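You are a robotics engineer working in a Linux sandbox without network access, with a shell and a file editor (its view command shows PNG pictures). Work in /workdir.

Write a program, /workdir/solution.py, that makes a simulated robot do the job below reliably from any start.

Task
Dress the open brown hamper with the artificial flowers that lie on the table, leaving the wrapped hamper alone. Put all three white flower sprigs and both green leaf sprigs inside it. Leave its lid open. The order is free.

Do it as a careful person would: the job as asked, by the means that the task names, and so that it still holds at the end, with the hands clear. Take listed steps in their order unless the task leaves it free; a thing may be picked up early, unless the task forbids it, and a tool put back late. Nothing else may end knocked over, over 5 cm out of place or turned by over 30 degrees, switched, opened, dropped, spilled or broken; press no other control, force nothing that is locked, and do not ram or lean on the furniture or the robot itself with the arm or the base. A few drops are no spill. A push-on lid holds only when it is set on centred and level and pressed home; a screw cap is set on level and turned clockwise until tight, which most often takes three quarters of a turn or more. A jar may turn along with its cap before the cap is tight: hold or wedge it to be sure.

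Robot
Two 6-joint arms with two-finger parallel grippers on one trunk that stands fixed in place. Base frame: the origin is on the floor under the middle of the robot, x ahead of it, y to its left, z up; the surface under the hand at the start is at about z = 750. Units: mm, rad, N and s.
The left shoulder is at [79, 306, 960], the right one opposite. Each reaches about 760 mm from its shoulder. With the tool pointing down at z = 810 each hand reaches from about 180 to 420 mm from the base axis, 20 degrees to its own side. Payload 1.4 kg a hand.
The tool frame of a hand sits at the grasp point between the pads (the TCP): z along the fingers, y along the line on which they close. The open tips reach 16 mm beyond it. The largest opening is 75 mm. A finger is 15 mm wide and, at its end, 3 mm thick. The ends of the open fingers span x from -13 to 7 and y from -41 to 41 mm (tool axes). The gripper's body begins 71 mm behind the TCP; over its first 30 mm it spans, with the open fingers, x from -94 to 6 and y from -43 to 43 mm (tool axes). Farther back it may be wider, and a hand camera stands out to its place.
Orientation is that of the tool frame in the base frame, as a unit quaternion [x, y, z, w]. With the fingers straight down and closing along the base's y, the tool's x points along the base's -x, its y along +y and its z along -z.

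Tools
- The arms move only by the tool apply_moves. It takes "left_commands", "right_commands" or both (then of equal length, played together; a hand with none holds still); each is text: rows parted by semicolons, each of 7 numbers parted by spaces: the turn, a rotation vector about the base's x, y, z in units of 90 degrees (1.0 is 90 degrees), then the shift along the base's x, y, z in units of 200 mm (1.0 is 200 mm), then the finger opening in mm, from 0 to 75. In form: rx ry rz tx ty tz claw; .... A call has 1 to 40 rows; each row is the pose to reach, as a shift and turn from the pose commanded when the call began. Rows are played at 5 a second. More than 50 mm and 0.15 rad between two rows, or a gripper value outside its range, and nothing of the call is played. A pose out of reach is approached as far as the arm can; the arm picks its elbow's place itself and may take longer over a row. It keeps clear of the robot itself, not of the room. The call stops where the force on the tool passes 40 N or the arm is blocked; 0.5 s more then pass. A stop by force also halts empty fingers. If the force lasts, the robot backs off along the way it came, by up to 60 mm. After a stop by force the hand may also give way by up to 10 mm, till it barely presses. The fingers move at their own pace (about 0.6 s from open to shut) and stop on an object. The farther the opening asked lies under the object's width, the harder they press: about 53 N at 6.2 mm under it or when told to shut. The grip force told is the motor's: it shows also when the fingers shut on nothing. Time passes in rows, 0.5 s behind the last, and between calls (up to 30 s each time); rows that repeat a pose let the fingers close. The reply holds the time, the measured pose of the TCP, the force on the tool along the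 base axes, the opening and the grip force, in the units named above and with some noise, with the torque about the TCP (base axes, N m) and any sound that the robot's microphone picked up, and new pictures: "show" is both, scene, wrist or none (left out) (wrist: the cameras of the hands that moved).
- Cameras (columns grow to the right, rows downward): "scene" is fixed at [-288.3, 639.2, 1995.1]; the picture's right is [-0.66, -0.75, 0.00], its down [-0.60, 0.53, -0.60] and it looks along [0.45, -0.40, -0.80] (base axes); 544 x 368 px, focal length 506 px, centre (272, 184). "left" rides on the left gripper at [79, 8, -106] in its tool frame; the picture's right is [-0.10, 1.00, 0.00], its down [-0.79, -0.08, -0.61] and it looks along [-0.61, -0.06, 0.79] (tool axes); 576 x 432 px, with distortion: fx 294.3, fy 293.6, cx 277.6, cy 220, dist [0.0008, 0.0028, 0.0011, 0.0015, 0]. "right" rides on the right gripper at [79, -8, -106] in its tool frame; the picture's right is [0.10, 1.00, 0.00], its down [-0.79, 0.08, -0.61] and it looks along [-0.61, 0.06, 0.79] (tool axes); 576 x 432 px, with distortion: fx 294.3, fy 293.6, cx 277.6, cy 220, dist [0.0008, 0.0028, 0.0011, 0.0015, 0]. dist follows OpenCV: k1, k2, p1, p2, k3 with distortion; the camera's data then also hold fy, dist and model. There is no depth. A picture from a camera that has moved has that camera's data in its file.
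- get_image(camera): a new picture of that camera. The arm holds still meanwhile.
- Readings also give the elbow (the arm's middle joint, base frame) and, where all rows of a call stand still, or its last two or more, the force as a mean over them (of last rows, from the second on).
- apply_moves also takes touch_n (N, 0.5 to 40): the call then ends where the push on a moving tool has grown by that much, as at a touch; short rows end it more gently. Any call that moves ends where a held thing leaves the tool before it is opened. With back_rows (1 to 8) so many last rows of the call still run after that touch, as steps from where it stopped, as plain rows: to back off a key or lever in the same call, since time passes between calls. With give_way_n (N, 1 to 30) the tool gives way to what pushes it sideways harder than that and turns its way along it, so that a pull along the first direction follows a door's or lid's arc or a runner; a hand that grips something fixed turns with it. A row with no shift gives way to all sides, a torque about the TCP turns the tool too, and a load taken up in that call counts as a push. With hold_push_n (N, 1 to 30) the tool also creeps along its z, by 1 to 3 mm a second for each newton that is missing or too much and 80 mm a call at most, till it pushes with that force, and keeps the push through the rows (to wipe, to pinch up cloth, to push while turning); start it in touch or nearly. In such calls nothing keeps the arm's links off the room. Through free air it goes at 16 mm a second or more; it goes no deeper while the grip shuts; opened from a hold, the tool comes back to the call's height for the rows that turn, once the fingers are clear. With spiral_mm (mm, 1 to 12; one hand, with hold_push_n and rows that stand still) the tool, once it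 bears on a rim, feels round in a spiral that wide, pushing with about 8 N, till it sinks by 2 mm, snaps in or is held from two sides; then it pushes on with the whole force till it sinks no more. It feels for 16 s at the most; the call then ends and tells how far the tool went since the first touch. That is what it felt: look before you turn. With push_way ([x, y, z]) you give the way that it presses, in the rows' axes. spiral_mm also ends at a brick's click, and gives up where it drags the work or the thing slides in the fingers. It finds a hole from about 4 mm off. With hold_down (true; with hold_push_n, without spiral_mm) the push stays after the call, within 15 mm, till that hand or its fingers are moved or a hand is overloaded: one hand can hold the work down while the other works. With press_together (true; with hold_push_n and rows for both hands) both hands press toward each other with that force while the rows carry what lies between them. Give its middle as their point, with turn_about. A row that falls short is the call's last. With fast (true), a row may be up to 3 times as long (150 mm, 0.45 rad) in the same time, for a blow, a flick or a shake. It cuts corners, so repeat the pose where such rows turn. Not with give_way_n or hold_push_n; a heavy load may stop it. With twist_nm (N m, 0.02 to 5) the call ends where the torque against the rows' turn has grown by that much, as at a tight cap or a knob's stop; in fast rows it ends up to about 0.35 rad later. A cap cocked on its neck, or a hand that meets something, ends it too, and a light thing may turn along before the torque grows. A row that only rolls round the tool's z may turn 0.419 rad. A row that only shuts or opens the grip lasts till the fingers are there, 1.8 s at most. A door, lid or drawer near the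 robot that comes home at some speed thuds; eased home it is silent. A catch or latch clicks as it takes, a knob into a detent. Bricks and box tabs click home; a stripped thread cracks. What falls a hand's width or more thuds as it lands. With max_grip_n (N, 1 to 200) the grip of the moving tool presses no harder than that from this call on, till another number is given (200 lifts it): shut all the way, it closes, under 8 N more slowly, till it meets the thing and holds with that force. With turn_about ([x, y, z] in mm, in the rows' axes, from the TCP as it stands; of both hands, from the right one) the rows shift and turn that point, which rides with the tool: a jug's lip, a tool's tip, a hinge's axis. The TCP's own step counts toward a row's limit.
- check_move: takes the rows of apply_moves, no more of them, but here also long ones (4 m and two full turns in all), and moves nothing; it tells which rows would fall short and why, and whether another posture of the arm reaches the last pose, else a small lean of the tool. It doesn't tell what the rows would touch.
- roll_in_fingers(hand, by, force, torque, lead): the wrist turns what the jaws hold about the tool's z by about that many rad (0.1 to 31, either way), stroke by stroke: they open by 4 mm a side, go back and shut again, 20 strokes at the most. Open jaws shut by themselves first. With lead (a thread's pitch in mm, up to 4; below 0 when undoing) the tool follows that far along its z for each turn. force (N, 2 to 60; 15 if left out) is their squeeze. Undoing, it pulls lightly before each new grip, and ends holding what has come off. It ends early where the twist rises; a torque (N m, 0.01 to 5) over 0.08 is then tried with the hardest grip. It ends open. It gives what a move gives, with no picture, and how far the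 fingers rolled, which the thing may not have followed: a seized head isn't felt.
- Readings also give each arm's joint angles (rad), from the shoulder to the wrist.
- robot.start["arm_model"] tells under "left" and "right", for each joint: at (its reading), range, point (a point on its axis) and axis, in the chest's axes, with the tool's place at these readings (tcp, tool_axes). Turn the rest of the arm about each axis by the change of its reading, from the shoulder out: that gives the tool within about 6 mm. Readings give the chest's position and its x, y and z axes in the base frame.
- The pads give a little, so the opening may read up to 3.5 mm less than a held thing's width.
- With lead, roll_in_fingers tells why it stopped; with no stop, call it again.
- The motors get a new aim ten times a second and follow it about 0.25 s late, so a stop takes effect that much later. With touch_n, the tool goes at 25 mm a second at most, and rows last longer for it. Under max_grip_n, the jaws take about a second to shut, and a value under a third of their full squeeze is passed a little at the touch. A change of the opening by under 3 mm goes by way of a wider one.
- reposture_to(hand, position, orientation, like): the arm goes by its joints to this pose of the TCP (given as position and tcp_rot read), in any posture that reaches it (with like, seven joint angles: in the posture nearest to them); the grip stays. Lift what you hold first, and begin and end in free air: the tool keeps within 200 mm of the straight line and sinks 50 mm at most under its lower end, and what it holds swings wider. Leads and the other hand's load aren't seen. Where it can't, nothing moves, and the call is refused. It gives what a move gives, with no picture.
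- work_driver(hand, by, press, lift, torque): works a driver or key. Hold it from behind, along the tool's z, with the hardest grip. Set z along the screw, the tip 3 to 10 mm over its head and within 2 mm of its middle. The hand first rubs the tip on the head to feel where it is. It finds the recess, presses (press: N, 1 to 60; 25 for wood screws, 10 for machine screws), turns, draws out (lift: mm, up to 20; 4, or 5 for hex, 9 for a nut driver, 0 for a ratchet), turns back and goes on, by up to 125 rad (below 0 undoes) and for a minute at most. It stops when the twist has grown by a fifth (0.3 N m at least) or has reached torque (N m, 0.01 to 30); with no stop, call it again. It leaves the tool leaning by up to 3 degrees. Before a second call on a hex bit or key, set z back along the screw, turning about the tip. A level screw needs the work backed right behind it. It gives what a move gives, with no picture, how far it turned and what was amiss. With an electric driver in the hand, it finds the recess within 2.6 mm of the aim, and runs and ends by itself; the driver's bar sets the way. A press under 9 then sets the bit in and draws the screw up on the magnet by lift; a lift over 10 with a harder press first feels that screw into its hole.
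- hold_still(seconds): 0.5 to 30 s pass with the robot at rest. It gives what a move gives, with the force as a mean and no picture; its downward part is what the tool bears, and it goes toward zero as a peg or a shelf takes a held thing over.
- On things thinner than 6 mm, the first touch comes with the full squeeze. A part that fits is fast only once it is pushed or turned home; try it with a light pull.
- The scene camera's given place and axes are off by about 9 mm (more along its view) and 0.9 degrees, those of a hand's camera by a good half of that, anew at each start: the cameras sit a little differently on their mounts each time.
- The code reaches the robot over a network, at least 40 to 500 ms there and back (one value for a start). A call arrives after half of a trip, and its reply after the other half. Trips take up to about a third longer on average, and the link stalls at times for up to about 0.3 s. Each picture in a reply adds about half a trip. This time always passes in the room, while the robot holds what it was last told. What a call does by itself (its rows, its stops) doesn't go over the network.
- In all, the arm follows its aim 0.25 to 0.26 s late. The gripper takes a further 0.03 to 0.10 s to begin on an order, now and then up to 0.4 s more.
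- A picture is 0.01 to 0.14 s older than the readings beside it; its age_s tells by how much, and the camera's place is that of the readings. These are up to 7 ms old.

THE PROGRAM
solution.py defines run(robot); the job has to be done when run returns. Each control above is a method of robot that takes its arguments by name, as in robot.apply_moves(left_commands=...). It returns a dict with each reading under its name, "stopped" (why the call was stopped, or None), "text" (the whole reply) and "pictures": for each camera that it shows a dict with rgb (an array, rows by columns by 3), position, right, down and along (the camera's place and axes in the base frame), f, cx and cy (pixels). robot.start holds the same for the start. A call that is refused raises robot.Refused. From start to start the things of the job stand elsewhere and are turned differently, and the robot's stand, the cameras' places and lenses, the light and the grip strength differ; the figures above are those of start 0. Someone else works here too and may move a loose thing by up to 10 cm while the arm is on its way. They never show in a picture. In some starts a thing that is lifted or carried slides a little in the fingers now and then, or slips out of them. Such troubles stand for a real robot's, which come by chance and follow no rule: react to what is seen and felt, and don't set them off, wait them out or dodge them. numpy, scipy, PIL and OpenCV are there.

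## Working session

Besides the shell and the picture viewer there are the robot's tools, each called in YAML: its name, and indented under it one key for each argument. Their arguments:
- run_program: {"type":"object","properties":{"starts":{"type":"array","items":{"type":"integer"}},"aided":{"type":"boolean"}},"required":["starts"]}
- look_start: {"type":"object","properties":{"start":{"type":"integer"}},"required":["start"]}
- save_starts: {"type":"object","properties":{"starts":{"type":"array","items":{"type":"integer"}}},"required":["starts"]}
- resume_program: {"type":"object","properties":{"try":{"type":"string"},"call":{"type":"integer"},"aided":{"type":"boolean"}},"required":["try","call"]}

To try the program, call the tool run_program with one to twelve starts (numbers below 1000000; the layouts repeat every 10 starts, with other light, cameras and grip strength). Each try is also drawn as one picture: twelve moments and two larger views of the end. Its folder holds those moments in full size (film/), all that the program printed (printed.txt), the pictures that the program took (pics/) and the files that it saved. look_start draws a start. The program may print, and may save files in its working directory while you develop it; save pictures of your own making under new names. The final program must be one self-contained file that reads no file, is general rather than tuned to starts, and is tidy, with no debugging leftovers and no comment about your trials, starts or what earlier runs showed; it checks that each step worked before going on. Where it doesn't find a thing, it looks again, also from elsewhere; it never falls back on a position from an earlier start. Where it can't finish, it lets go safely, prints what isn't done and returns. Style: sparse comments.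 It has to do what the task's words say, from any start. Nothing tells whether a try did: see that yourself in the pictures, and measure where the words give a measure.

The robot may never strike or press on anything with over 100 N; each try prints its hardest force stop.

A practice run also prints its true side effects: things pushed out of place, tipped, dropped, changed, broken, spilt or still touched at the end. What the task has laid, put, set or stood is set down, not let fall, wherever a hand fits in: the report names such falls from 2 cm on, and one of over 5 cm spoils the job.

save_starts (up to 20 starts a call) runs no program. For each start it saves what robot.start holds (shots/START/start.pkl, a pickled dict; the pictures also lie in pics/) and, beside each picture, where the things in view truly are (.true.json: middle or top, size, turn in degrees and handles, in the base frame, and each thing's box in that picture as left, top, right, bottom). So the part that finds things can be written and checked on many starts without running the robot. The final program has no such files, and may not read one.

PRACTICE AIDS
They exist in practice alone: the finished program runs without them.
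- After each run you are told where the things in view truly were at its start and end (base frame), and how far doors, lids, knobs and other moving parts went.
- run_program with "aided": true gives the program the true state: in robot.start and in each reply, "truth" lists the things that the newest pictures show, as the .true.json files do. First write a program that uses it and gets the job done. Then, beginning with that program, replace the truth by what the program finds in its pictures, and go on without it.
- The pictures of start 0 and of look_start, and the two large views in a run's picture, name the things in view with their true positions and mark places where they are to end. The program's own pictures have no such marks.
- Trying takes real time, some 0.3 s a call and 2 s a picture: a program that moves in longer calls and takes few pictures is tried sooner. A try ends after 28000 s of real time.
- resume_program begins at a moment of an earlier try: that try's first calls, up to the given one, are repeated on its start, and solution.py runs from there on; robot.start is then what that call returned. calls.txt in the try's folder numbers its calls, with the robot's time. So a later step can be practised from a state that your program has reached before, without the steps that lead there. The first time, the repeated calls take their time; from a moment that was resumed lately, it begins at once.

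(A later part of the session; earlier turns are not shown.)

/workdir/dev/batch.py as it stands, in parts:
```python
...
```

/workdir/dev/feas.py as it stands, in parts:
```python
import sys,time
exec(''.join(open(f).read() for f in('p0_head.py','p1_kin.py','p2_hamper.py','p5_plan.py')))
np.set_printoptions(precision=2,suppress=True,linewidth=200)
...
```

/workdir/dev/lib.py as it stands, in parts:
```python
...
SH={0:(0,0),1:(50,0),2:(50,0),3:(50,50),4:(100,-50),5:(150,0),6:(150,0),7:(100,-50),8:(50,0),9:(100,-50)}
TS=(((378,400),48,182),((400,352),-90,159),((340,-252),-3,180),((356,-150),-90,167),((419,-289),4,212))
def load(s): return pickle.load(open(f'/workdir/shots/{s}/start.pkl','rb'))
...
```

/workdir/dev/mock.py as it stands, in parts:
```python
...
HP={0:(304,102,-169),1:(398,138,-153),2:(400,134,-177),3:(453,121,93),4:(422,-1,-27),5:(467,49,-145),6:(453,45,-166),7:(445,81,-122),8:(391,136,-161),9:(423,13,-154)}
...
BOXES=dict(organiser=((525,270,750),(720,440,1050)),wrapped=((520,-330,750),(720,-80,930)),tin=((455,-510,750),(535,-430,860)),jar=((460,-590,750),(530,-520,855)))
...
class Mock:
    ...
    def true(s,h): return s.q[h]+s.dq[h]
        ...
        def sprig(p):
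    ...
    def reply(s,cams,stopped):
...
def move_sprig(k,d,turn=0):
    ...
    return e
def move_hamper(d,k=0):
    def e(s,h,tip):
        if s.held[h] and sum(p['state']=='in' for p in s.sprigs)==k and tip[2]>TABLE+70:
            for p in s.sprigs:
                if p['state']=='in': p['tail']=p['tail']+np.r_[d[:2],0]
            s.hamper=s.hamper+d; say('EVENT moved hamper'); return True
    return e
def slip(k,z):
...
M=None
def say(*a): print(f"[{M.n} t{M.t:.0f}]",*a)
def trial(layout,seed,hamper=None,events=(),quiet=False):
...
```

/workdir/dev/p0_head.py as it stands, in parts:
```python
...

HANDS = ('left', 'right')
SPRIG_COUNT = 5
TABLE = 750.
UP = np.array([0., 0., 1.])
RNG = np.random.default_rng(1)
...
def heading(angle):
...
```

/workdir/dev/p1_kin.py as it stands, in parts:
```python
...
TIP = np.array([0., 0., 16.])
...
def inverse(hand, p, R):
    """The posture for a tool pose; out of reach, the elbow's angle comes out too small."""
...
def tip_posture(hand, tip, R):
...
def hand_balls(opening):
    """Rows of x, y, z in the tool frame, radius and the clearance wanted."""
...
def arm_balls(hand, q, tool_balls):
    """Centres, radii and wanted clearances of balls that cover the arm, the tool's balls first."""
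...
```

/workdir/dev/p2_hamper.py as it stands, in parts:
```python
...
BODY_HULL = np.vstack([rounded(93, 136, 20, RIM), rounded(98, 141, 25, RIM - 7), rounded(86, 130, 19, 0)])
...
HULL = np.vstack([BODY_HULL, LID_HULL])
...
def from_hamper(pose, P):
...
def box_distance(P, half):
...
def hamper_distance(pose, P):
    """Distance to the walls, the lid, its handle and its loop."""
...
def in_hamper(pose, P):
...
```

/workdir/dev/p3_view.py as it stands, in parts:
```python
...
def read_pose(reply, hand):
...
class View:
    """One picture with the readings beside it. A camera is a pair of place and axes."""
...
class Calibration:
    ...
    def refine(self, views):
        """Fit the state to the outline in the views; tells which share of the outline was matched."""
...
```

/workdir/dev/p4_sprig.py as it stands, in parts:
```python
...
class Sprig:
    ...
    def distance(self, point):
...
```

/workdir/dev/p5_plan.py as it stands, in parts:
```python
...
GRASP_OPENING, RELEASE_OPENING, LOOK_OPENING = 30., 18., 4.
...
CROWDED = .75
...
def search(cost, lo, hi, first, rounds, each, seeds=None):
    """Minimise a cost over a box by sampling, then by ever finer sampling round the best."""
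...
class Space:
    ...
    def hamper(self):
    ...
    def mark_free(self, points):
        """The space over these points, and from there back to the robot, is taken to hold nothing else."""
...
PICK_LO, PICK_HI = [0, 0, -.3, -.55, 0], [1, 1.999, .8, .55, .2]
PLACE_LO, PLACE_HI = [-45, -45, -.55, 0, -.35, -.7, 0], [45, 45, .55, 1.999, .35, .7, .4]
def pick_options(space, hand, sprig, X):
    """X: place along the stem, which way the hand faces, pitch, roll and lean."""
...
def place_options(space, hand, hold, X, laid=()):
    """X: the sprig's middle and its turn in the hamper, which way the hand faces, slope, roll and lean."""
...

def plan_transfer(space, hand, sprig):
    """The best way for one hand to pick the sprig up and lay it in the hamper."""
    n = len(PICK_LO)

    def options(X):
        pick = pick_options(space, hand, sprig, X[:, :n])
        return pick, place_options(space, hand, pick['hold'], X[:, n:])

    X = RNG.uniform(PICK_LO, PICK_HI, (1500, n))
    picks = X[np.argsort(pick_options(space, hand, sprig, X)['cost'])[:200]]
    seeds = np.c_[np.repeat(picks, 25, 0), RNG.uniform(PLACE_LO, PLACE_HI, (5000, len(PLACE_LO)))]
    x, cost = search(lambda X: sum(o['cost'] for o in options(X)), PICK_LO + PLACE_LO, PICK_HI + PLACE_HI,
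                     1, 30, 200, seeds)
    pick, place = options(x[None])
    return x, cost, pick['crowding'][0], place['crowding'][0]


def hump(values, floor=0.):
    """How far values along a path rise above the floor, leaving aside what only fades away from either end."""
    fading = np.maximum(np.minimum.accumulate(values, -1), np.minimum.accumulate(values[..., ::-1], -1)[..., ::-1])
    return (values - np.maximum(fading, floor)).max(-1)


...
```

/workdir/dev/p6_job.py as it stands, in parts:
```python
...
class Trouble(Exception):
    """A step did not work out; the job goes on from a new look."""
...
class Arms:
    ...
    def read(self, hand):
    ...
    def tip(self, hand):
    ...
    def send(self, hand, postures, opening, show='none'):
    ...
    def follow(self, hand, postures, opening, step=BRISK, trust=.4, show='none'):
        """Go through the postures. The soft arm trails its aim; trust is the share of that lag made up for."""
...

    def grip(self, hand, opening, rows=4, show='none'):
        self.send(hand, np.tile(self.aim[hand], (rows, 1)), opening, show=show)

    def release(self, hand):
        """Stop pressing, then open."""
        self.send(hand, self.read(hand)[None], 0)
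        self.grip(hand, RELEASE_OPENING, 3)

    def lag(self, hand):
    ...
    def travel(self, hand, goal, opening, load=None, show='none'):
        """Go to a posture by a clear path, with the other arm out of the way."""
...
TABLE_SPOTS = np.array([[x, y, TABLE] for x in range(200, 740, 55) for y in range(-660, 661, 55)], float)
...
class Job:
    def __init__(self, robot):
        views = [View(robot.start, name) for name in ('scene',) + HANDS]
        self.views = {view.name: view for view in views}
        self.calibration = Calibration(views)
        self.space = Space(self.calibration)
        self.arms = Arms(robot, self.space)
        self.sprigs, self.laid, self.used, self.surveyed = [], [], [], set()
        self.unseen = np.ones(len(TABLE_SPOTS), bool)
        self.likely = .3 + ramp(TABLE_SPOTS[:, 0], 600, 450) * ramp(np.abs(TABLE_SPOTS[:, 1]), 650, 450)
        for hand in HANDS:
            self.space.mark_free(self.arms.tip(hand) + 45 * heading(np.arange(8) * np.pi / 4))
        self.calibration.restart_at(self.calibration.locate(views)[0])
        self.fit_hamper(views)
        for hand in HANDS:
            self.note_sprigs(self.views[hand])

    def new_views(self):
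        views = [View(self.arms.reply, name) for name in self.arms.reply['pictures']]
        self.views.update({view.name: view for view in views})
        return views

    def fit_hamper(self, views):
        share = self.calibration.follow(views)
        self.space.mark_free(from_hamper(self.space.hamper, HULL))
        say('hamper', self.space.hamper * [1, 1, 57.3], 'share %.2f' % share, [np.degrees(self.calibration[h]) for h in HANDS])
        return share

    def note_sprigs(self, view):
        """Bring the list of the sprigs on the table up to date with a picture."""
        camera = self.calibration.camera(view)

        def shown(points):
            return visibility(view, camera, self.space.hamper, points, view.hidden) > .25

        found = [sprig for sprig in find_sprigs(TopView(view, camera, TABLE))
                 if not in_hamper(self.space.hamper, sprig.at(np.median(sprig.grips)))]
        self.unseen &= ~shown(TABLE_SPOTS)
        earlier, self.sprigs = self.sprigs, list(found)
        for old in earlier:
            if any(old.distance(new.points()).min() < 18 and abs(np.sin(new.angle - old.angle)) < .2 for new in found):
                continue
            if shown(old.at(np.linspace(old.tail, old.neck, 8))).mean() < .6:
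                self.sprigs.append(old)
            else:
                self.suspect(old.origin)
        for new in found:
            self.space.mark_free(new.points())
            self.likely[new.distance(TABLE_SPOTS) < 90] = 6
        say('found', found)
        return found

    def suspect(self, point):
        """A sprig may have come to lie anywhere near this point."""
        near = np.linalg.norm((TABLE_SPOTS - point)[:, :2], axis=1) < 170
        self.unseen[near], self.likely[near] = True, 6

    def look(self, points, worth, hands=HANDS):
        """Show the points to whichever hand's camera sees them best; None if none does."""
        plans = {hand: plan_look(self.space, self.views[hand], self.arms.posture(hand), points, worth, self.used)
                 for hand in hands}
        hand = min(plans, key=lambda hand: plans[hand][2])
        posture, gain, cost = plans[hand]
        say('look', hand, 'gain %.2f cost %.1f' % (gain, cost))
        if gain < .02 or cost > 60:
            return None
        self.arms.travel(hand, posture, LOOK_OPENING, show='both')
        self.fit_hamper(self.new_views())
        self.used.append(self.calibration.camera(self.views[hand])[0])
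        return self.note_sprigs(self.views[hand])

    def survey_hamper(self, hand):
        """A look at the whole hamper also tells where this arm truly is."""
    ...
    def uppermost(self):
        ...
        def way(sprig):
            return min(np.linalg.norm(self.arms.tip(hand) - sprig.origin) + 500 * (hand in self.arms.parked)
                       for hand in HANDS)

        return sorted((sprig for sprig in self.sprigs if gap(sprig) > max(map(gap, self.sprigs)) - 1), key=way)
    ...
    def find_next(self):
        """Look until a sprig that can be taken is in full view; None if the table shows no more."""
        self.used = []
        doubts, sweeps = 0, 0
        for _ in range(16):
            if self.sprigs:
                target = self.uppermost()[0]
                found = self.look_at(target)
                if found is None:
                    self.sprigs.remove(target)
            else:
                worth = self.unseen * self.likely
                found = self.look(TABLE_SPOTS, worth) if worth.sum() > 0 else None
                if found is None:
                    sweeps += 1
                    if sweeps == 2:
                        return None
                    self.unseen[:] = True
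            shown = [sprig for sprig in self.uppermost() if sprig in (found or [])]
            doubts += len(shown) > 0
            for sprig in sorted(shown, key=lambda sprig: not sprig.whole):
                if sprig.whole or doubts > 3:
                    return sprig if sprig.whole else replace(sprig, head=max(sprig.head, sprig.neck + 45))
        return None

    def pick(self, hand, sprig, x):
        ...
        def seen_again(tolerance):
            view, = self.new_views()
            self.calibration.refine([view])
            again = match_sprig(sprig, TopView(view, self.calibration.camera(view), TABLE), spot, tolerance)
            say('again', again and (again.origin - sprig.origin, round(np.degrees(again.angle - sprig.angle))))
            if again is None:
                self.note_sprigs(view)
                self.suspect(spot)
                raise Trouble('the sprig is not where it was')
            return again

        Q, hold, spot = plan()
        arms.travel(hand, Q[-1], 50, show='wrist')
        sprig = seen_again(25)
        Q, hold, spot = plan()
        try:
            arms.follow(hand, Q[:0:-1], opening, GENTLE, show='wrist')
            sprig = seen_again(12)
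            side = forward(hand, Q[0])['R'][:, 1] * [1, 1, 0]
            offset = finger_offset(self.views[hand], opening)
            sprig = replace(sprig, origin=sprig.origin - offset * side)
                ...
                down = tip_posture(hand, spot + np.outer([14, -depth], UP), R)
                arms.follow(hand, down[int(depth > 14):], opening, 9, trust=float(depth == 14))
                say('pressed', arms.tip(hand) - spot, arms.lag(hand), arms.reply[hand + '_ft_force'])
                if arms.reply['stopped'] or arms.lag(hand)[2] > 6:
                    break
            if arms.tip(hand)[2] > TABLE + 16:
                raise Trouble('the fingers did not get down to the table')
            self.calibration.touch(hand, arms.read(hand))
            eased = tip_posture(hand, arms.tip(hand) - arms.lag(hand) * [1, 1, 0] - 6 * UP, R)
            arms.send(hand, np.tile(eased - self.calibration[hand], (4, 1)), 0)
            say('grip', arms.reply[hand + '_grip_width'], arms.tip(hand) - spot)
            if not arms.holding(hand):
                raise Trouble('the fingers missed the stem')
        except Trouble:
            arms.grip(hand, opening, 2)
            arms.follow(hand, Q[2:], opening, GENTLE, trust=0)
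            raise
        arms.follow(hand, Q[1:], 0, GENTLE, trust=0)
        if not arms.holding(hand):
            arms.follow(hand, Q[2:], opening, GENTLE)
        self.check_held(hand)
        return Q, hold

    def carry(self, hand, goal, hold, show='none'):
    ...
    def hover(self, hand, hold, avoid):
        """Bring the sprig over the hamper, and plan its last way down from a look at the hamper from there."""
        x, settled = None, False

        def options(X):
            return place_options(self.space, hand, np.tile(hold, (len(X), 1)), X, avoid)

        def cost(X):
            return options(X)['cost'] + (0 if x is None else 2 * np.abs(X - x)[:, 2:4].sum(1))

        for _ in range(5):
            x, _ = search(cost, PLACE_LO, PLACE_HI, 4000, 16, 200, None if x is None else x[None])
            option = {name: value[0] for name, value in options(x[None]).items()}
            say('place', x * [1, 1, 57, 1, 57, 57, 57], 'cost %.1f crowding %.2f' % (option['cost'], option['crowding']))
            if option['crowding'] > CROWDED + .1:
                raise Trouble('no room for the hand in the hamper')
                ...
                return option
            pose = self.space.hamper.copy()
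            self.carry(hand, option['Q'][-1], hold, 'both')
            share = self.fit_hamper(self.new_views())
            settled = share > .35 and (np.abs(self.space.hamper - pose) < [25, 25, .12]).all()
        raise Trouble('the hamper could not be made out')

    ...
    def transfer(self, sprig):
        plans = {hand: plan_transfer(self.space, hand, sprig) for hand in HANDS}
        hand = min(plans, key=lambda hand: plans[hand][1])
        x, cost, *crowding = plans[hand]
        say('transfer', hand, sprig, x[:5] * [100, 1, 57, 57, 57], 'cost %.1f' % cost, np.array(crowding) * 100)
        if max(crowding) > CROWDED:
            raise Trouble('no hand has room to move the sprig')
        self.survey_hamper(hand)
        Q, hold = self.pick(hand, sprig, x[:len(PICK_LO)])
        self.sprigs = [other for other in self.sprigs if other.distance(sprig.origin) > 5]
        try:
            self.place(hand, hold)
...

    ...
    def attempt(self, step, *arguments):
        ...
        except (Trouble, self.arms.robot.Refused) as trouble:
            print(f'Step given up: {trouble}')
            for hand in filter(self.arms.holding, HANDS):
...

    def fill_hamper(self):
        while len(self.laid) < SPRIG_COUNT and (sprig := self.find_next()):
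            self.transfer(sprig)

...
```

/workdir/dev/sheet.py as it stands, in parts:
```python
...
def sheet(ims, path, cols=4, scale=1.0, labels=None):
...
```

```bash
cd /workdir/runs; python3 ../dev/scan.py 008_*; grep -E "^\[(1[89]|2[0-8]) " 008_start27/say.txt | grep -v match | cut -c1-260; cd ../dev; python3 dump.py ../runs/008_start27 22 29 t | cut -c1-330 | grep -v "joints allow"; grep -vE "match|path|hamper \[" ../runs/008_start43/say.txt | cut -c1-150 | sed -n 14,40p
```

```text
008_start27 grips [2.7, 6.1, 2.6, 2.6, 2.7] z [5, 4, 5, 12, 8] laid [149, 54, 154, 116, 175] minshare 0.87 F20 pics 42 ['[26 t106] STOP stopped in row 2 (left hand): the force on the tool passed its limit at 40 N (the readings are from after the stop); the commanded pose is now the measured', '[37 t153] again (array([18. , -4.5,  0. ]), 0)'] []
008_start40 grips [2.9, 2.5, 2.9, 2.5, 2.9] z [1, 0, 2, 14, 13] laid [155, 131, 143, 138, 157] minshare 0.82 F16 pics 42 ['[0 t0] hamper moved? [297.3 106.6  -3.1] [312.7  94.3  -2.9] [306.2  98.1  -3. ] 0.30 0.28 0.91 0.91'] [(57, 'heard: thud')]
008_start43 grips [2.6, 2.6, 2.6, 2.4, 2.4] z [3, 8, 14, 2, 2] laid [158, 104, 174, 60, 148] minshare 0.78 F19 pics 46 ['[27 t118] again (array([-16.7,   4.1,   0. ]), 0)'] []
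008_start45 grips [2.8, 2.5, 2.5, 2.5, 2.5] z [9, 5, 7, 6, 4] laid [140, 165, 123, 148, 93] minshare 0.63 F14 pics 46 [] []
[19 t76] path 2.4 -0.00 -0.00 4.02
[20 t83] hamper [ 435.8   81.3 -121.7] share 0.87 [array([ 0.6, -0.7, -0.6,  1.9,  0.1,  0.5]), array([-1.4,  0.3, -0. ,  5.6,  1.5, -1.2])]
[20 t83] found []
[20 t83] look left gain 0.81 cost -15.4
[20 t83] path 1.8 -0.00 -0.00 3.02
[22 t92] hamper [ 434.3   83.5 -121.6] share 1.00 [array([ 0.3, -0.8, -0.6,  2. ,  0.4,  0.2]), array([-1.2,  0.3, -0. ,  5.6,  1.5, -1.2])]
[22 t92] found [<[493. 344.] a319 L156 st102 r22 W>, <[501. 302.] a179 L153 st120 r22 W>]
[22 t92] transfer left <[493. 344.] a319 L156 st102 r22 W> [78.9  0.7 34.5  8.2  4.5] cost 4.9 [27.3 19.5]
[22 t92] path 1.8 0.26 0.01 0.00
[23 t101] again (array([-1.5, -4.6,  0. ]), -2)
[24 t103] again (array([ 2. , -0.8,  0. ]), 0)
[24 t103] low [-4.2 -0.5 28.8] offset -2.5
[25 t105] pressed [-0.9 -0.8  5.3] [-0.6 -0.6 19.1] [-10.9, 1.2, 16.6]
[26 t106] STOP stopped in row 2 (left hand): the force on the tool passed its limit at 40 N (the readings are from after the stop); the commanded pose is now the measured one
[26 t106] grip 6.1 [-7.  -9.2 -2.4]
[27 t109] place [ 20.8  37.3 -26.4   0.9  -1.6  -3.1   0.2] cost 0.3 crowding 0.21
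[27 t109] path 8.7 0.55 0.51 3.97
[27 t109] path 6.5 0.35 0.33 3.98
22 left 14 last [-31.2  14.9  63.2  31.3  25.6 -54.1   4. ] pos [391.1 352.7 932.4] q [-25.  -0.   0. 123.  34.  71.  61.] ik [ 25.  -0. 123.  34. -19. -61.] F [-0.5 -0.8  2.4] None
23 left 25 last [  61.5  -31.7 -105.4   95.1   -5.   -82.9   50. ] pos [482.5 350.  847.6] q [-11.  19.   0. 120.   7.  67. -48.] ik [ 11.  20. 120.   7. -23.  48.] F [-3.1  0.   1.9] None
24 left 8 last [ -0.4   4.   -2.2  -0.4  -5.5 -56.6  30. ] pos [482.7 343.9 791.4] q [-11.  29.   0. 118.   3.  67. -50.] ik [ 11.  29. 119.   3. -23.  50.] F [-1.6  0.1  1.3] None
25 left 6 last [ -0.    0.6  -0.4   3.7   0.4 -42.6  30. ] pos [485.8 343.7 767.9] q [-11.  34.   0. 118.  -0.  66. -50.] ik [ 11.  34. 118.  -0. -24.  50.] F [-10.9   1.2  16.6] None
26 left 4 last [ 0.4 -1.   0.2 -0.3 -0.4 13.3  0. ] pos [483.6 339.1 767.8] q [-11.  34.   0. 118.   1.  65. -50.] ik [ 11.  34. 118.   1. -25.  50.] F [1.2 1.4 1. ] stopped in row 2 (left hand): the force on the tool passed its limit at 40 N (the readings are from after the stop); the commanded pose is now the measured one
27 left 9 last [ 2.6 -6.1  0.5  5.3  8.5 87.1  0. ] pos [489.6 348.  849.6] q [-11.  21.   0. 118.   8.  67. -51.] ik [ 11.  21. 117.   8. -23.  51.] F [ 5.7  1.9 -2.4] None
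28 left 17 last [ -17.1  -20.2   -5.9  -13.7 -119.   330.2    0. ] pos [ 475.9  232.9 1183. ] q [ -0.  -4.   0.  85.  38.  58. -31.] ik [  0.  -4.  84.  38. -32.  31.] F [-5.7  1.1 -6.7] None
[14 t67] place [-4.9 -0.6 11.   1.2  0.  -0.   0. ] cost 0.0 crowding -0.00
[15 t71] down [ 2.1 -2.6 65. ] [ 1.8 -2.5  5.2] [0.4, -0.1, 1.7]
[16 t73] down [ 1.8 -2.6  2.8] [ 1.5 -2.6  3. ] [-1.3, -0.4, 0.4]
[19 t79] laid 158
[19 t79] look right gain 0.87 cost -16.7
[23 t98] found []
[23 t98] look right gain 0.92 cost -17.6
[25 t107] found [<[ 401. -203.] a269 L183 st137 r22 W>, <[ 416. -100.] a180 L168 st124 r22 W>, <[ 479. -188.] a274 L111 st94 r22>]
[25 t107] transfer right <[ 401. -203.] a269 L183 st137 r22 W> [100.    1.8  -8.7  -3.6   1.4] cost 1.6 [ 1.3 33.5]
[27 t118] again (array([-16.7,   4.1,   0. ]), 0)
[28 t121] again (array([1.6, 6. , 0. ]), 0)
[28 t121] low [-4.2 -5.3 28.9] offset 4.5
[29 t123] pressed [-2.7 -3.8  5.8] [-2.4 -3.2 19.5] [-6.6, 0.6, 17.3]
[30 t125] grip 2.6 [-12.7  -4.5   0.1]
[31 t127] place [  4.6  18.4 -27.6   0.1  -1.8 -11.1   6.9] cost 1.4 crowding 0.35
[33 t137] place [  2.6  18.4 -27.6   0.1  -1.8 -10.8   6.8] cost 1.3 crowding 0.34
[34 t141] down [-0.3  1.9 66.3] [-0.4  1.8  6.2] [-5.7, -7.5, 0.0]
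[35 t143] down [2.7 1.5 7.8] [2.6 1.5 7.7] [-2.3, -1.9, 1.7]
[38 t148] laid 104
[38 t148] look left gain 1.00 cost -19.0
[42 t175] found [<[ 465. -247.] a274 L232 st165 r22 W>, <[ 395. -102.] a182 L176 st130 r22 W>]
[42 t175] transfer left <[ 395. -102.] a182 L176 st130 r22 W> [76.4  2.  38.7 14.8  3.5] cost 6.1 [32.8 38.8]
[44 t186] again (array([6. , 1.6, 0. ]), -1)
[45 t188] again (array([8. , 1.2, 0. ]), -1)
[47 t191] look right gain 0.98 cost -19.0
[51 t219] found [<[ 477. -232.] a275 L215 st156 r22 W>, <[411. -95.] a181 L165 st124 r22 W>]
[51 t219] transfer right <[ 477. -232.] a275 L215 st156 r22 W> [63.2  0.4 -6.  12.6  0. ] cost 4.8 [-0.  34.2]
```

```bash
cd /workdir/dev; export OMP_NUM_THREADS=1; cat > picks.py <<'EOF'
from lib import *
for d in sys.argv[1:]:
    s=int(d.split('start')[1]); L=pickle.load(open(d+'/log.pkl','rb')); out=[]; was={h:False for h in HANDS}; w={h:[] for h in HANDS}
    for i,(n,k,r) in enumerate(L):
        for h in HANDS:
            t=k.get(h+'_commands')
            if not t: continue
            shut=float(t.split()[-1])==0
            if shut: w[h].append(r[h+'_grip_width'])
            if shut and not was[h]:
                p,R=read_pose(r,h); tip=(p+R@TIP)[:2]; best=[]
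                for j,(c,y,Ln) in enumerate(TS):
                    a=np.radians(y-90); dd=np.r_[tip-np.add(c,SH[s%10]),0]; best.append((abs(dd@heading(a+np.pi/2))+max(abs(dd@heading(a))-Ln/2,0),j,dd@heading(a),dd@heading(a+np.pi/2),np.degrees(np.arctan2(R[1,1],R[0,1])-a)%180-90))
                b=min(best); out.append('#%d al%.0f ac%.0f t%.0f'%b[1:])
            if was[h] and not shut: out[-1]+=' w%.1f-%.1f'%(min(w[h]),max(w[h])); w[h]=[]
            was[h]=shut
    print(d[-11:],' | '.join(out))
EOF
python3 picks.py ../runs/004* ../runs/005_start[24] ../runs/006_start2[135] ../runs/007* ../runs/008*
```

```text
/004_start0 #0 al8 ac-9 t-1 w2.7-2.7 | #1 al9 ac14 t-7 w2.7-2.7 | #2 al-4 ac5 t3 w2.7-2.7 | #3 al4 ac-6 t1 w2.7-2.7 | #4 al11 ac-6 t-0 w2.7-2.7
/005_start2 #2 al-6 ac-7 t-3 w2.6-2.6 | #0 al-3 ac-9 t-1 w2.6-2.6 | #1 al12 ac-2 t-4 w2.4-2.4 | #3 al-3 ac-4 t-5 w2.4-2.4 | #4 al-4 ac3 t-6 w2.6-2.6
/005_start4 #2 al-4 ac-13 t0 w2.5-2.5 | #4 al13 ac-1 t-2 w2.5-2.5 | #3 al-35 ac8 t-1 w2.4-2.4 | #0 al6 ac3 t-0 w2.7-2.7 | #1 al3 ac2 t0 w2.7-2.7
006_start21 #2 al-2 ac-10 t2 w2.8-2.8 | #0 al-49 ac-2 t-1 w2.8-2.8 | #1 al4 ac3 t-2 w2.5-2.5 | #4 al-10 ac0 t-1 w2.5-2.5 | #3 al-12 ac-4 t0 w2.5-2.5
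006_start23 #0 al-4 ac5 t-3 w2.7-2.7 | #3 al2 ac-1 t0 w2.3-2.3 | #1 al-2 ac-2 t-4 w2.3-2.3 | #2 al17 ac5 t3 w2.7-2.7 | #4 al13 ac-3 t1 w2.7-2.7
006_start25 #2 al8 ac-3 t1 w2.6-2.6 | #3 al11 ac-5 t-2 w2.2-2.2 | #4 al-2 ac2 t-2 w2.6-2.6 | #0 al30 ac-3 t-3 w2.6-2.6 | #1 al14 ac5 t-4 w2.2-2.2
007_start32 #2 al-8 ac-16 t-3 w2.5-2.7 | #0 al-4 ac-1 t-2 w2.7-2.7 | #1 al20 ac2 t-3 w2.5-2.5 | #4 al-4 ac2 t-5 w2.7-2.7 | #3 al-9 ac-3 t-5 w2.5-2.5
007_start34 #2 al4 ac-6 t1 w2.5-2.9 | #4 al-9 ac1 t-2 w2.5-2.5 | #3 al24 ac3 t-3 w2.5-2.5 | #0 al-13 ac2 t-1 w2.5-2.9 | #1 al20 ac6 t-2 w2.9-2.9
007_start36 #2 al3 ac4 t1 w2.6-2.6 | #4 al7 ac1 t-2 w2.6-2.6 | #3 al6 ac-4 t-1 w2.4-2.4 | #0 al8 ac4 t-4 w2.6-2.6 | #1 al3 ac17 t-4 w2.4-2.4
007_start37 #2 al-9 ac2 t2 w2.8-2.8 | #0 al9 ac2 t-1 w2.5-2.5 | #1 al22 ac0 t-1 w2.5-2.5 | #3 al-2 ac-7 t-0 w2.5-2.5 | #4 al2 ac4 t-1 w2.8-2.8 | #1 al6 ac-1 t-0 w2.5-2.5
007_start38 #2 al-3 ac-10 t3 w2.4-2.4 | #0 al-33 ac-4 t3 w2.4-2.8 | #1 al10 ac6 t0 w2.4-2.4 | #3 al-4 ac4 t1 w2.4-2.4 | #4 al5 ac3 t0 w2.4-2.4
007_start39 #2 al-8 ac-1 t-2 w2.7-2.7 | #3 al-1 ac2 t-3 w2.3-2.3 | #4 al-6 ac0 t-4 w2.7-2.7 | #0 al-0 ac-10 t-5 w2.7-2.7 | #1 al8 ac20 t-10 w2.3-2.3
008_start27 #2 al-12 ac11 t2 w2.7-2.7 | #0 al21 ac-3 t-1 w2.6-6.1 | #3 al3 ac-1 t-0 w2.6-2.6 | #1 al-5 ac7 t-3 w2.6-2.6 | #4 al2 ac15 t-1 w2.7-2.7
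008_start40 #0 al-9 ac-2 t-1 w2.9-2.9 | #1 al9 ac-6 t-5 w2.5-2.5 | #4 al-3 ac0 t-0 w2.9-2.9 | #3 al6 ac-10 t2 w2.5-2.5 | #2 al-13 ac-9 t2 w2.9-2.9
008_start43 #0 al-3 ac4 t-4 w2.6-2.6 | #2 al30 ac-17 t4 w2.6-2.6 | #4 al-9 ac-2 t1 w2.6-2.6 | #2 al-79 ac8 t-89 w2.4-2.4 | #1 al7 ac3 t-6 w2.4-2.4
008_start45 #2 al-2 ac-10 t1 w2.5-2.8 | #4 al0 ac3 t-1 w2.5-2.5 | #3 al3 ac-3 t-1 w2.5-2.5 | #0 al-4 ac2 t-3 w2.5-2.8 | #1 al5 ac7 t-3 w2.5-2.5
```

```bash
cd /workdir/dev; export OMP_NUM_THREADS=1; python3 dump.py ../runs/008_start40 54 59 t | cut -c1-200 | grep -v "^ .*of: [^']*\"\]$"; cut -c1-520 /tmp/batch2.txt | sed -n '15,$p' | grep -vE "\) 5 t[23].*\] \['5 of 5" | sed 's/Step given up: //g; s/no hand has room to move the sprig/NR/g' ; wc -l /tmp/batch2.txt; grep -oE "'(organiser|wrapped|tin|hamper|arms|self)': \(-?[0-9]+, [0-9]+, [^)]*\)" /tmp/batch2.txt
```

```text
54 right 19 last [ -30.     8.9   49.9  -15.3  233.1 -238.1    0. ] pos [327.4 138.9 953.2] q [ 62.  45.   0.  50.  63.  92. -37.] ik [ 62.  45.  50.  63.  -2. -37.] F [-2.2 -6.  -1.8] None
55 right 11 last [  -0.    -0.9   -0.2    3.     2.7 -105.2    0. ] pos [329.3 144.  851.1] q [ 63.  47.   0.  70.  40.  93. -37.] ik [ 63.  47.  70.  40.  -3. -37.] F [ 0.3 -0.3  1.6] None
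56 right 7 last [ -0.2   0.   -0.1   0.5  -0.2 -62.3   0. ] pos [334.6 154.7 799.5] q [ 63.  51.   0.  75.  29.  93. -37.] ik [ 63.  51.  75.  29.  -3. -37.] F [-1.1 -1.7  4.2] None
57 right 1 last [ 2.5 -1.3  0.2  4.6 12.2 14.3  0. ] pos [334.1 155.8 800.2] q [ 63.  51.   0.  75.  29.  93. -37.] ik [ 63.  51.  75.  29.  -3. -37.] F [-3.4 -6.3  0.8] None
    ["right joints allow a turn about the tool's z of: [2.793, -1.396]", 'heard: thud']
58 right 3 last [ 0.  0.  0.  0.  0.  0. 18.] pos [334.6 155.6 800.3] q [ 63.  51.   0.  75.  29.  93. -37.] ik [ 63.  51.  75.  29.  -3. -37.] F [-2.4 -3.2  0.4] None
RESULT 2 15 (385, 20, 96) 2 t155 calls 52 pics 47 cpu 100 {'joint': 7, 'self': (27, 2), 'hamper': (6, 24), 'organiser': (85, 1), 'wrapped': (-50, 21, 'r26', 'pick', '[ 589 -205  919]'), 'tin': (44, 32), 'jar': (120, 32), 'arms': (314, 1)} falls [8, 7] ['no room for the hand at the sprig', 'NR', 'NR', 'NR', 'NR', 'St
30 /tmp/batch2.txt
'hamper': (1, 96, 'r0', 'pick', '[376 -86 849]')
'wrapped': (-50, 21, 'r26', 'pick', '[ 589 -205  919]')
```

```bash
cd /workdir/dev; export OMP_NUM_THREADS=1; pkill -f batch.py; python3 - <<'EOF'
s=open('p6_job.py').read()

s=s.replace('''    def release(self, hand):
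        """Stop pressing, then open."""
        self.send(hand, self.read(hand)[None], 0)
        self.grip(hand, RELEASE_OPENING, 3)
''','''    def ease(self, hand, depth=0.):
        """Stop pressing, but for an aim that much below where the hand is."""
        p, R = read_pose(self.reply, hand)
        self.send(hand, inverse(hand, p - depth * UP, R)[None], self.opening[hand])

    def release(self, hand):
        self.ease(hand)
        self.grip(hand, RELEASE_OPENING)
''')
s=s.replace('''    def grip(self, hand, opening, rows=4, show='none'):
        self.send(hand, np.tile(self.aim[hand], (rows, 1)), opening, show=show)
''','''    def grip(self, hand, opening):
        for _ in range(2):
            if self.send(hand, np.tile(self.aim[hand], (3, 1)), opening):
                break
''')
s=s.replace('''            eased = tip_posture(hand, arms.tip(hand) - arms.lag(hand) * [1, 1, 0] - 6 * UP, R)
            arms.send(hand, np.tile(eased - self.calibration[hand], (4, 1)), 0)
''','''            arms.ease(hand, 5 + opening / 2 * abs(R[2, 1]))
            say('eased', arms.tip(hand) - spot, arms.reply[hand + '_ft_force'])
            arms.grip(hand, 0)
''')
s=s.replace("arms.grip(hand, opening, 2)","arms.grip(hand, opening)")

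s=s.replace('''            view, = self.new_views()
            self.calibration.refine([view])
            again''','''            self.fit_hamper(self.new_views())
            view = self.views[hand]
            again''')
s=s.replace("arms.travel(hand, Q[-1], 50, show='wrist')","arms.travel(hand, Q[-1], 50, show='both')")

s=s.replace('''        share = self.calibration.follow(views)
        self.space.mark_free(from_hamper(self.space.hamper, HULL))
        say('hamper', self.space.hamper * [1, 1, 57.3], 'share %.2f' % share, [np.degrees(self.calibration[h]) for h in HANDS])
        return share
''','''        """Tells whether the views show the hamper, and where it was thought to be."""
        before = self.space.hamper.copy()
        share = self.calibration.follow(views) if views[0].name == 'scene' else self.calibration.refine(views)
        self.space.mark_free(from_hamper(self.space.hamper, HULL))
        say('hamper', self.space.hamper * [1, 1, 57.3], 'share %.2f' % share, [np.degrees(self.calibration[h]) for h in HANDS])
        moved = (np.abs(self.space.hamper - before) > [25, 25, .12]).any()
        if moved and self.laid:
            self.suspect(before)
        return share > .35 and not moved
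''')
s=s.replace("        views = [View(self.arms.reply, name) for name in self.arms.reply['pictures']]\n","        reply = self.arms.reply\n        views = [View(reply, name) for name in CAMERAS if name in reply['pictures']]\n")
s=s.replace("for name in ('scene',) + HANDS]","for name in CAMERAS]")
s=s.replace('''            pose = self.space.hamper.copy()
            self.carry(hand, option['Q'][-1], hold, 'both')
            share = self.fit_hamper(self.new_views())
            settled = share > .35 and (np.abs(self.space.hamper - pose) < [25, 25, .12]).all()
''','''            self.carry(hand, option['Q'][-1], hold, 'both')
            settled = self.fit_hamper(self.new_views())
''')
s=s.replace('''        near = np.linalg.norm((TABLE_SPOTS - point)[:, :2], axis=1) < 170
        self.unseen[near], self.likely[near] = True, 6
''','''        near = np.linalg.norm(TABLE_SPOTS[:, :2] - point[:2], axis=1) < 170
        self.unseen[near], self.suspected[near], self.likely[near] = True, True, 6
''')
s=s.replace("        self.unseen = np.ones(len(TABLE_SPOTS), bool)\n","        self.unseen, self.suspected = np.ones(len(TABLE_SPOTS), bool), np.zeros(len(TABLE_SPOTS), bool)\n")
s=s.replace("        self.unseen &= ~shown(TABLE_SPOTS)\n","        self.unseen &= ~shown(TABLE_SPOTS)\n        self.suspected &= self.unseen\n")
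s=s.replace('''                worth = self.unseen * self.likely
                found = self.look(TABLE_SPOTS, worth) if worth.sum() > 0 else None
                if found is None:
                    sweeps += 1
                    if sweeps == 2:
''','''                missing = len(self.laid) < SPRIG_COUNT
                worth = (self.unseen if missing else self.suspected) * self.likely
                found = self.look(TABLE_SPOTS, worth) if worth.any() else None
                if found is None:
                    sweeps += 1
                    if sweeps > missing:
''')
s=s.replace("while len(self.laid) < SPRIG_COUNT and (sprig := self.find_next()):","while sprig := self.find_next():")

s=s.replace('''        plans = {hand: plan_transfer(self.space, hand, sprig) for hand in HANDS}
        hand = min(plans, key=lambda hand: plans[hand][1])
        x, cost, *crowding = plans[hand]
        say('transfer', hand, sprig, x[:5] * [100, 1, 57, 57, 57], 'cost %.1f' % cost, np.array(crowding) * 100)
        if max(crowding) > CROWDED:
            raise Trouble('no hand has room to move the sprig')
        self.survey_hamper(hand)
        Q, hold = self.pick(hand, sprig, x[:len(PICK_LO)])
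''','''        hand, x = plan_transfer(self.space, sprig)
        if hand is None:
            self.awkward.append(sprig.origin)
            raise Trouble('no hand has room to move the sprig')
        self.survey_hamper(hand)
        Q, hold = self.pick(hand, sprig, x)
''')
s=s.replace("self.sprigs, self.laid, self.used, self.surveyed = [], [], [], set()","self.sprigs, self.awkward, self.laid, self.used, self.surveyed = [], [], [], [], set()")
s=s.replace('''            return min(np.linalg.norm(self.arms.tip(hand) - sprig.origin) + 500 * (hand in self.arms.parked)
                       for hand in HANDS)
''','''            failures = sum(sprig.distance(point) < 20 for point in self.awkward)
            return failures, min(np.linalg.norm(self.arms.tip(hand) - sprig.origin) + 500 * (hand in self.arms.parked)
                                 for hand in HANDS)
''')
open('p6_job.py','w').write(s)

s=open('p0_head.py').read()
s=s.replace("HANDS = ('left', 'right')\n","HANDS = ('left', 'right')\nCAMERAS = ('scene',) + HANDS\n")
open('p0_head.py','w').write(s)

s=open('p5_plan.py').read()
old=s[s.index("def plan_transfer"):s.index("def hump")]
new='''def plan_transfer(space, sprig):
    """The hand and the pick option from which the sprig is best laid in the hamper; None for both if there is none."""
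    n = len(PICK_LO)

    def judge(hand, X):
        pick = pick_options(space, hand, sprig, X[:, :n])
        place = place_options(space, hand, pick['hold'], X[:, n:])
        return np.maximum(pick['crowding'], place['crowding']), pick['cost'] + place['cost']

    def plan(hand):
        X = RNG.uniform(PICK_LO, PICK_HI, (1500, n))
        picks = X[np.argsort(pick_options(space, hand, sprig, X)['cost'])[:250]]
        seeds = np.c_[np.repeat(picks, 20, 0), RNG.uniform(PLACE_LO, PLACE_HI, (5000, len(PLACE_LO)))]
        x, cost = search(lambda X: judge(hand, X)[1], PICK_LO + PLACE_LO, PICK_HI + PLACE_HI, 1, 30, 200, seeds)
        return judge(hand, x[None])[0][0] > CROWDED, cost, hand, tuple(x[:n])

    plans = []
    for attempt in range(6):
        plans += map(plan, HANDS)
        crowded, cost, hand, x = min(plans)
        if not crowded and cost < 4 + 3 * attempt:
            break
    say('transfer', hand, sprig, np.array(x) * [100, 1, 57, 57, 57], 'cost %.1f' % cost, crowded, attempt)
    return (None, None) if crowded else (hand, np.array(x))


'''
s=s.replace(old,new)
open('p5_plan.py','w').write(s)

s=open('mock.py').read()
s=s.replace('''def move_hamper(d,k=0):
    def e(s,h,tip):
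        if s.held[h] and sum(p['state']=='in' for p in s.sprigs)==k and tip[2]>TABLE+70:
            for p in s.sprigs:
                if p['state']=='in': p['tail']=p['tail']+np.r_[d[:2],0]
''','''def move_hamper(d,k=0,when='held'):
    def e(s,h,tip):
        if sum(p['state']=='in' for p in s.sprigs)==k and (s.held[h] and tip[2]>TABLE+70 if when=='held' else s.n>=when):
            for hh in HANDS:
                C,r,_=arm_balls(hh,s.true(hh),hand_balls(s.open[hh]))
                if min((hamper_distance(s.hamper+x,C)-r).min() for x in(0,d))<30: return
            for p in s.sprigs:
                if p['state']=='in': p['tail']=p['tail']+np.r_[d[:2],0]
''')
open('mock.py','w').write(s)
EOF
cat > events.py <<'EOF'
import sys
from mock import *
rng=np.random.default_rng(int(sys.argv[1])); only=[int(a) for a in sys.argv[3:]]
def lines(sh): return [np.r_[c,TABLE+3]+np.r_[sh,0]+np.linspace(-L/2,L/2,15)[:,None]*heading(np.radians(y-90)) for c,y,L,_,_ in TS]
def free(P,sh,m=5): return all(box_distance(P-(np.array(lo)+hi)/2-np.r_[sh,0],(np.array(hi)-lo)/2).min()>m for lo,hi in BOXES.values())
for n in range(int(sys.argv[2])):
    lay=int(rng.integers(10)); sh=SH[lay]; h=HP[lay]; pose=np.array([h[0],h[1],np.radians(h[2])]); kind=n%3
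    while True:
        d=rng.uniform(40,100)*heading(rng.uniform(0,7)); turn=rng.uniform(-.35,.35); Ls=lines(sh)
        if kind==0:
            k=int(rng.integers(5)); P=Ls.pop(k); m=P.mean(0); P=m+d+Rot.from_rotvec(UP*turn).apply(P-m)
            if hamper_distance(pose,P).min()>25 and not in_hamper(pose,P).any() and free(P,sh,15) and P[:,0].min()>200+sh[0] and np.linalg.norm(P[:,None]-np.vstack(Ls),axis=-1).min()>20:
                tr=rng.choice([60,110,200,300]); ev=move_sprig(k,(d[0],d[1],tr),turn); txt=f'sprig {k} {d[:2].round()} {turn:.2f} {tr}'; break
        elif kind==1:
            dd=np.r_[d[:2],turn]; P=np.vstack(Ls); q=pose+dd
            if hamper_distance(q,P).min()>20 and not in_hamper(q,P).any() and free(from_hamper(q,HULL),sh) and from_hamper(q,BODY_HULL)[:,0].min()>175+sh[0]:
                k=int(rng.choice([0,0,1,3])); when=['held',1,4][rng.integers(3)]; ev=move_hamper(dd,k,when); txt=f'hamper {dd[:2].round()} {turn:.2f} {k} {when}'; break
        else:
            k,z=int(rng.integers(5)),int(rng.choice([20,60,120,200,250])); ev=slip(k,z); txt=f'slip {k} {z}'; break
    seed=int(rng.integers(1000))
    if only and n not in only: continue
    print(n,txt,end=' '); M=trial(lay,seed,events=[ev],quiet=not only)
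if only: sheet([p for _,p in M.pics[:48]],'/workdir/viz/a.png',cols=8,scale=.4,labels=[l for l,_ in M.pics])
EOF
cat > show.sh <<'EOF'
cat "$@" | sed -E "s/Step given up: //g; s/no hand has room to move the sprig/NR/g; s/ sprigs are in the hamper//; s/'[a-z]+': \(-?[0-9]+, [0-9]+\),? ?//g; s/RESULT //; s/ None//; s/'joint': [0-9],? ?//; s/ calls [0-9]+//" | cut -c1-420
EOF
nohup python3 events.py 1 30 > /tmp/ev1.txt 2>&1 &
nohup python3 events.py 2 30 > /tmp/ev2.txt 2>&1 &
sleep 570; bash show.sh /tmp/ev1.txt /tmp/ev2.txt
```

```text
0 sprig 0 [-49.  54.] 0.20 110 4 124 5 t270 pics 53 cpu 47 {'organiser': (10, 41, 'l26', 'pick', '[576 310 956]'), } falls [4, 6, 4, 7, 6] ['the sprig is not where it was', '5 of 5']
1 hamper [58. 38.] 0.32 0 4 4 293 5 t254 pics 47 cpu 54 {} falls [5, 12, 7, 11, 10] ['5 of 5']
2 slip 2 120 5 292 5 t308 pics 64 cpu 66 {} falls [3, 4, 129, 3, 6, 5] ['the sprig slipped out of the fingers', '5 of 5']
3 sprig 4 [-36. -22.] -0.03 110 1 62 5 t274 pics 51 cpu 62 {} falls [6, 4, 1, 4, 2] ['5 of 5']
4 hamper [43. 73.] 0.22 1 held 4 683 5 t309 pics 57 cpu 63 {} falls [2, 16, 6, 12, 5] ['5 of 5']
5 slip 3 120 7 81 5 t293 pics 56 cpu 84 {} falls [5, 6, 3, 137, 4, 4] ['the sprig slipped out of the fingers', '5 of 5']
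6 sprig 3 [-35.  83.] -0.20 200 2 639 5 t252 pics 53 cpu 57 {} falls [5, 4, 5, 7, 6] ['5 of 5']
7 hamper [  0. -41.] 0.29 3 4 8 826 5 t297 pics 69 cpu 72 {} falls [5, 5, 4, 3, 3] ['5 of 5']
0 sprig 4 [ 29. -70.] -0.22 60 8 558 5 t297 pics 56 cpu 57 {'tin': (-15, 81, 'r8', 'pick', '[ 506 -453  857]'), } falls [4, 2, 5, 7, 6] ['the sprig is not where it was', '5 of 5']
1 hamper [-56. -57.] -0.24 1 1 2 678 5 t336 pics 63 cpu 66 {} falls [7, 2, 5, 5, 7] ['5 of 5']
2 slip 4 200 6 380 5 t263 pics 56 cpu 57 {} falls [3, 7, 5, 5, 216, 4] ['the sprig slipped out of the fingers', '5 of 5']
3 sprig 3 [-39.  34.] 0.01 300 3 877 5 t320 pics 53 cpu 59 {} falls [9, 8, 3, 5, 5] ['5 of 5']
4 hamper [58. 11.] -0.02 1 4 7 700 5 t289 pics 55 cpu 80 {'organiser': (-8, 45, 'l38', 'place/hover/travel', '[ 631  331 1022]'), } falls [3, 15, 7, 7, 3] ['5 of 5']
5 slip 2 200 1 499 5 t320 pics 64 cpu 93 {} falls [4, 4, 223, 4, 8, 7] ['the sprig slipped out of the fingers', '5 of 5']
6 sprig 2 [-91.   7.] 0.27 110 8 613 5 t270 pics 53 cpu 57 {} falls [7, 4, 3, 8, 5] ['the sprig is not where it was', '5 of 5']
7 hamper [  9. -69.] -0.11 3 4 0 522 5 t282 pics 57 cpu 59 {} falls [3, 5, 2, 2, 4] ['5 of 5']
```

save_starts:
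  starts: [100,101,102,103,104,105,106,107,108,109,110,111,112,113,114,115,116,117,118,119]

```text
shots/100: start.pkl, pics/000_scene.true.json, pics/000_right.true.json, pics/000_left.true.json
shots/101: start.pkl, pics/000_scene.true.json, pics/000_right.true.json, pics/000_left.true.json
shots/102: start.pkl, pics/000_scene.true.json, pics/000_right.true.json, pics/000_left.true.json
shots/103: start.pkl, pics/000_scene.true.json, pics/000_right.true.json, pics/000_left.true.json
shots/104: start.pkl, pics/000_scene.true.json, pics/000_right.true.json, pics/000_left.true.json
shots/105: start.pkl, pics/000_scene.true.json, pics/000_right.true.json, pics/000_left.true.json
shots/106: start.pkl, pics/000_scene.true.json, pics/000_right.true.json, pics/000_left.true.json
shots/107: start.pkl, pics/000_scene.true.json, pics/000_right.true.json, pics/000_left.true.json
shots/108: start.pkl, pics/000_scene.true.json, pics/000_right.true.json, pics/000_left.true.json
shots/109: start.pkl, pics/000_scene.true.json, pics/000_right.true.json, pics/000_left.true.json
shots/110: start.pkl, pics/000_scene.true.json, pics/000_right.true.json, pics/000_left.true.json
shots/111: start.pkl, pics/000_scene.true.json, pics/000_right.true.json, pics/000_left.true.json
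shots/112: start.pkl, pics/000_scene.true.json, pics/000_right.true.json, pics/000_left.true.json
shots/113: start.pkl, pics/000_scene.true.json, pics/000_right.true.json, pics/000_left.true.json
shots/114: start.pkl, pics/000_scene.true.json, pics/000_right.true.json, pics/000_left.true.json
shots/115: start.pkl, pics/000_scene.true.json, pics/000_right.true.json, pics/000_left.true.json
shots/116: start.pkl, pics/000_scene.true.json, pics/000_right.true.json, pics/000_left.true.json
shots/117: start.pkl, pics/000_scene.true.json, pics/000_right.true.json, pics/000_left.true.json
shots/118: start.pkl, pics/000_scene.true.json, pics/000_right.true.json, pics/000_left.true.json
shots/119: start.pkl, pics/000_scene.true.json, pics/000_right.true.json, pics/000_left.true.json
```

save_starts:
  starts: [120,121,122,123,124,125,126,127,128,129,130,131,132,133,134,135,136,137,138,139]

```text
shots/120: start.pkl, pics/000_scene.true.json, pics/000_right.true.json, pics/000_left.true.json
shots/121: start.pkl, pics/000_scene.true.json, pics/000_right.true.json, pics/000_left.true.json
shots/122: start.pkl, pics/000_scene.true.json, pics/000_right.true.json, pics/000_left.true.json
shots/123: start.pkl, pics/000_scene.true.json, pics/000_right.true.json, pics/000_left.true.json
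shots/124: start.pkl, pics/000_scene.true.json, pics/000_right.true.json, pics/000_left.true.json
shots/125: start.pkl, pics/000_scene.true.json, pics/000_right.true.json, pics/000_left.true.json
shots/126: start.pkl, pics/000_scene.true.json, pics/000_right.true.json, pics/000_left.true.json
shots/127: start.pkl, pics/000_scene.true.json, pics/000_right.true.json, pics/000_left.true.json
shots/128: start.pkl, pics/000_scene.true.json, pics/000_right.true.json, pics/000_left.true.json
shots/129: start.pkl, pics/000_scene.true.json, pics/000_right.true.json, pics/000_left.true.json
shots/130: start.pkl, pics/000_scene.true.json, pics/000_right.true.json, pics/000_left.true.json
shots/131: start.pkl, pics/000_scene.true.json, pics/000_right.true.json, pics/000_left.true.json
shots/132: start.pkl, pics/000_scene.true.json, pics/000_right.true.json, pics/000_left.true.json
shots/133: start.pkl, pics/000_scene.true.json, pics/000_right.true.json, pics/000_left.true.json
shots/134: start.pkl, pics/000_scene.true.json, pics/000_right.true.json, pics/000_left.true.json
shots/135: start.pkl, pics/000_scene.true.json, pics/000_right.true.json, pics/000_left.true.json
shots/136: start.pkl, pics/000_scene.true.json, pics/000_right.true.json, pics/000_left.true.json
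shots/137: start.pkl, pics/000_scene.true.json, pics/000_right.true.json, pics/000_left.true.json
shots/138: start.pkl, pics/000_scene.true.json, pics/000_right.true.json, pics/000_left.true.json
shots/139: start.pkl, pics/000_scene.true.json, pics/000_right.true.json, pics/000_left.true.json
```

save_starts:
  starts: [140,141,142,143,144,145,146,147,148,149,150,151,152,153,154,155,156,157,158,159]

```text
shots/140: start.pkl, pics/000_scene.true.json, pics/000_right.true.json, pics/000_left.true.json
shots/141: start.pkl, pics/000_scene.true.json, pics/000_right.true.json, pics/000_left.true.json
shots/142: start.pkl, pics/000_scene.true.json, pics/000_right.true.json, pics/000_left.true.json
shots/143: start.pkl, pics/000_scene.true.json, pics/000_right.true.json, pics/000_left.true.json
shots/144: start.pkl, pics/000_scene.true.json, pics/000_right.true.json, pics/000_left.true.json
shots/145: start.pkl, pics/000_scene.true.json, pics/000_right.true.json, pics/000_left.true.json
shots/146: start.pkl, pics/000_scene.true.json, pics/000_right.true.json, pics/000_left.true.json
shots/147: start.pkl, pics/000_scene.true.json, pics/000_right.true.json, pics/000_left.true.json
shots/148: start.pkl, pics/000_scene.true.json, pics/000_right.true.json, pics/000_left.true.json
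shots/149: start.pkl, pics/000_scene.true.json, pics/000_right.true.json, pics/000_left.true.json
shots/150: start.pkl, pics/000_scene.true.json, pics/000_right.true.json, pics/000_left.true.json
shots/151: start.pkl, pics/000_scene.true.json, pics/000_right.true.json, pics/000_left.true.json
shots/152: start.pkl, pics/000_scene.true.json, pics/000_right.true.json, pics/000_left.true.json
shots/153: start.pkl, pics/000_scene.true.json, pics/000_right.true.json, pics/000_left.true.json
shots/154: start.pkl, pics/000_scene.true.json, pics/000_right.true.json, pics/000_left.true.json
shots/155: start.pkl, pics/000_scene.true.json, pics/000_right.true.json, pics/000_left.true.json
shots/156: start.pkl, pics/000_scene.true.json, pics/000_right.true.json, pics/000_left.true.json
shots/157: start.pkl, pics/000_scene.true.json, pics/000_right.true.json, pics/000_left.true.json
shots/158: start.pkl, pics/000_scene.true.json, pics/000_right.true.json, pics/000_left.true.json
shots/159: start.pkl, pics/000_scene.true.json, pics/000_right.true.json, pics/000_left.true.json
```

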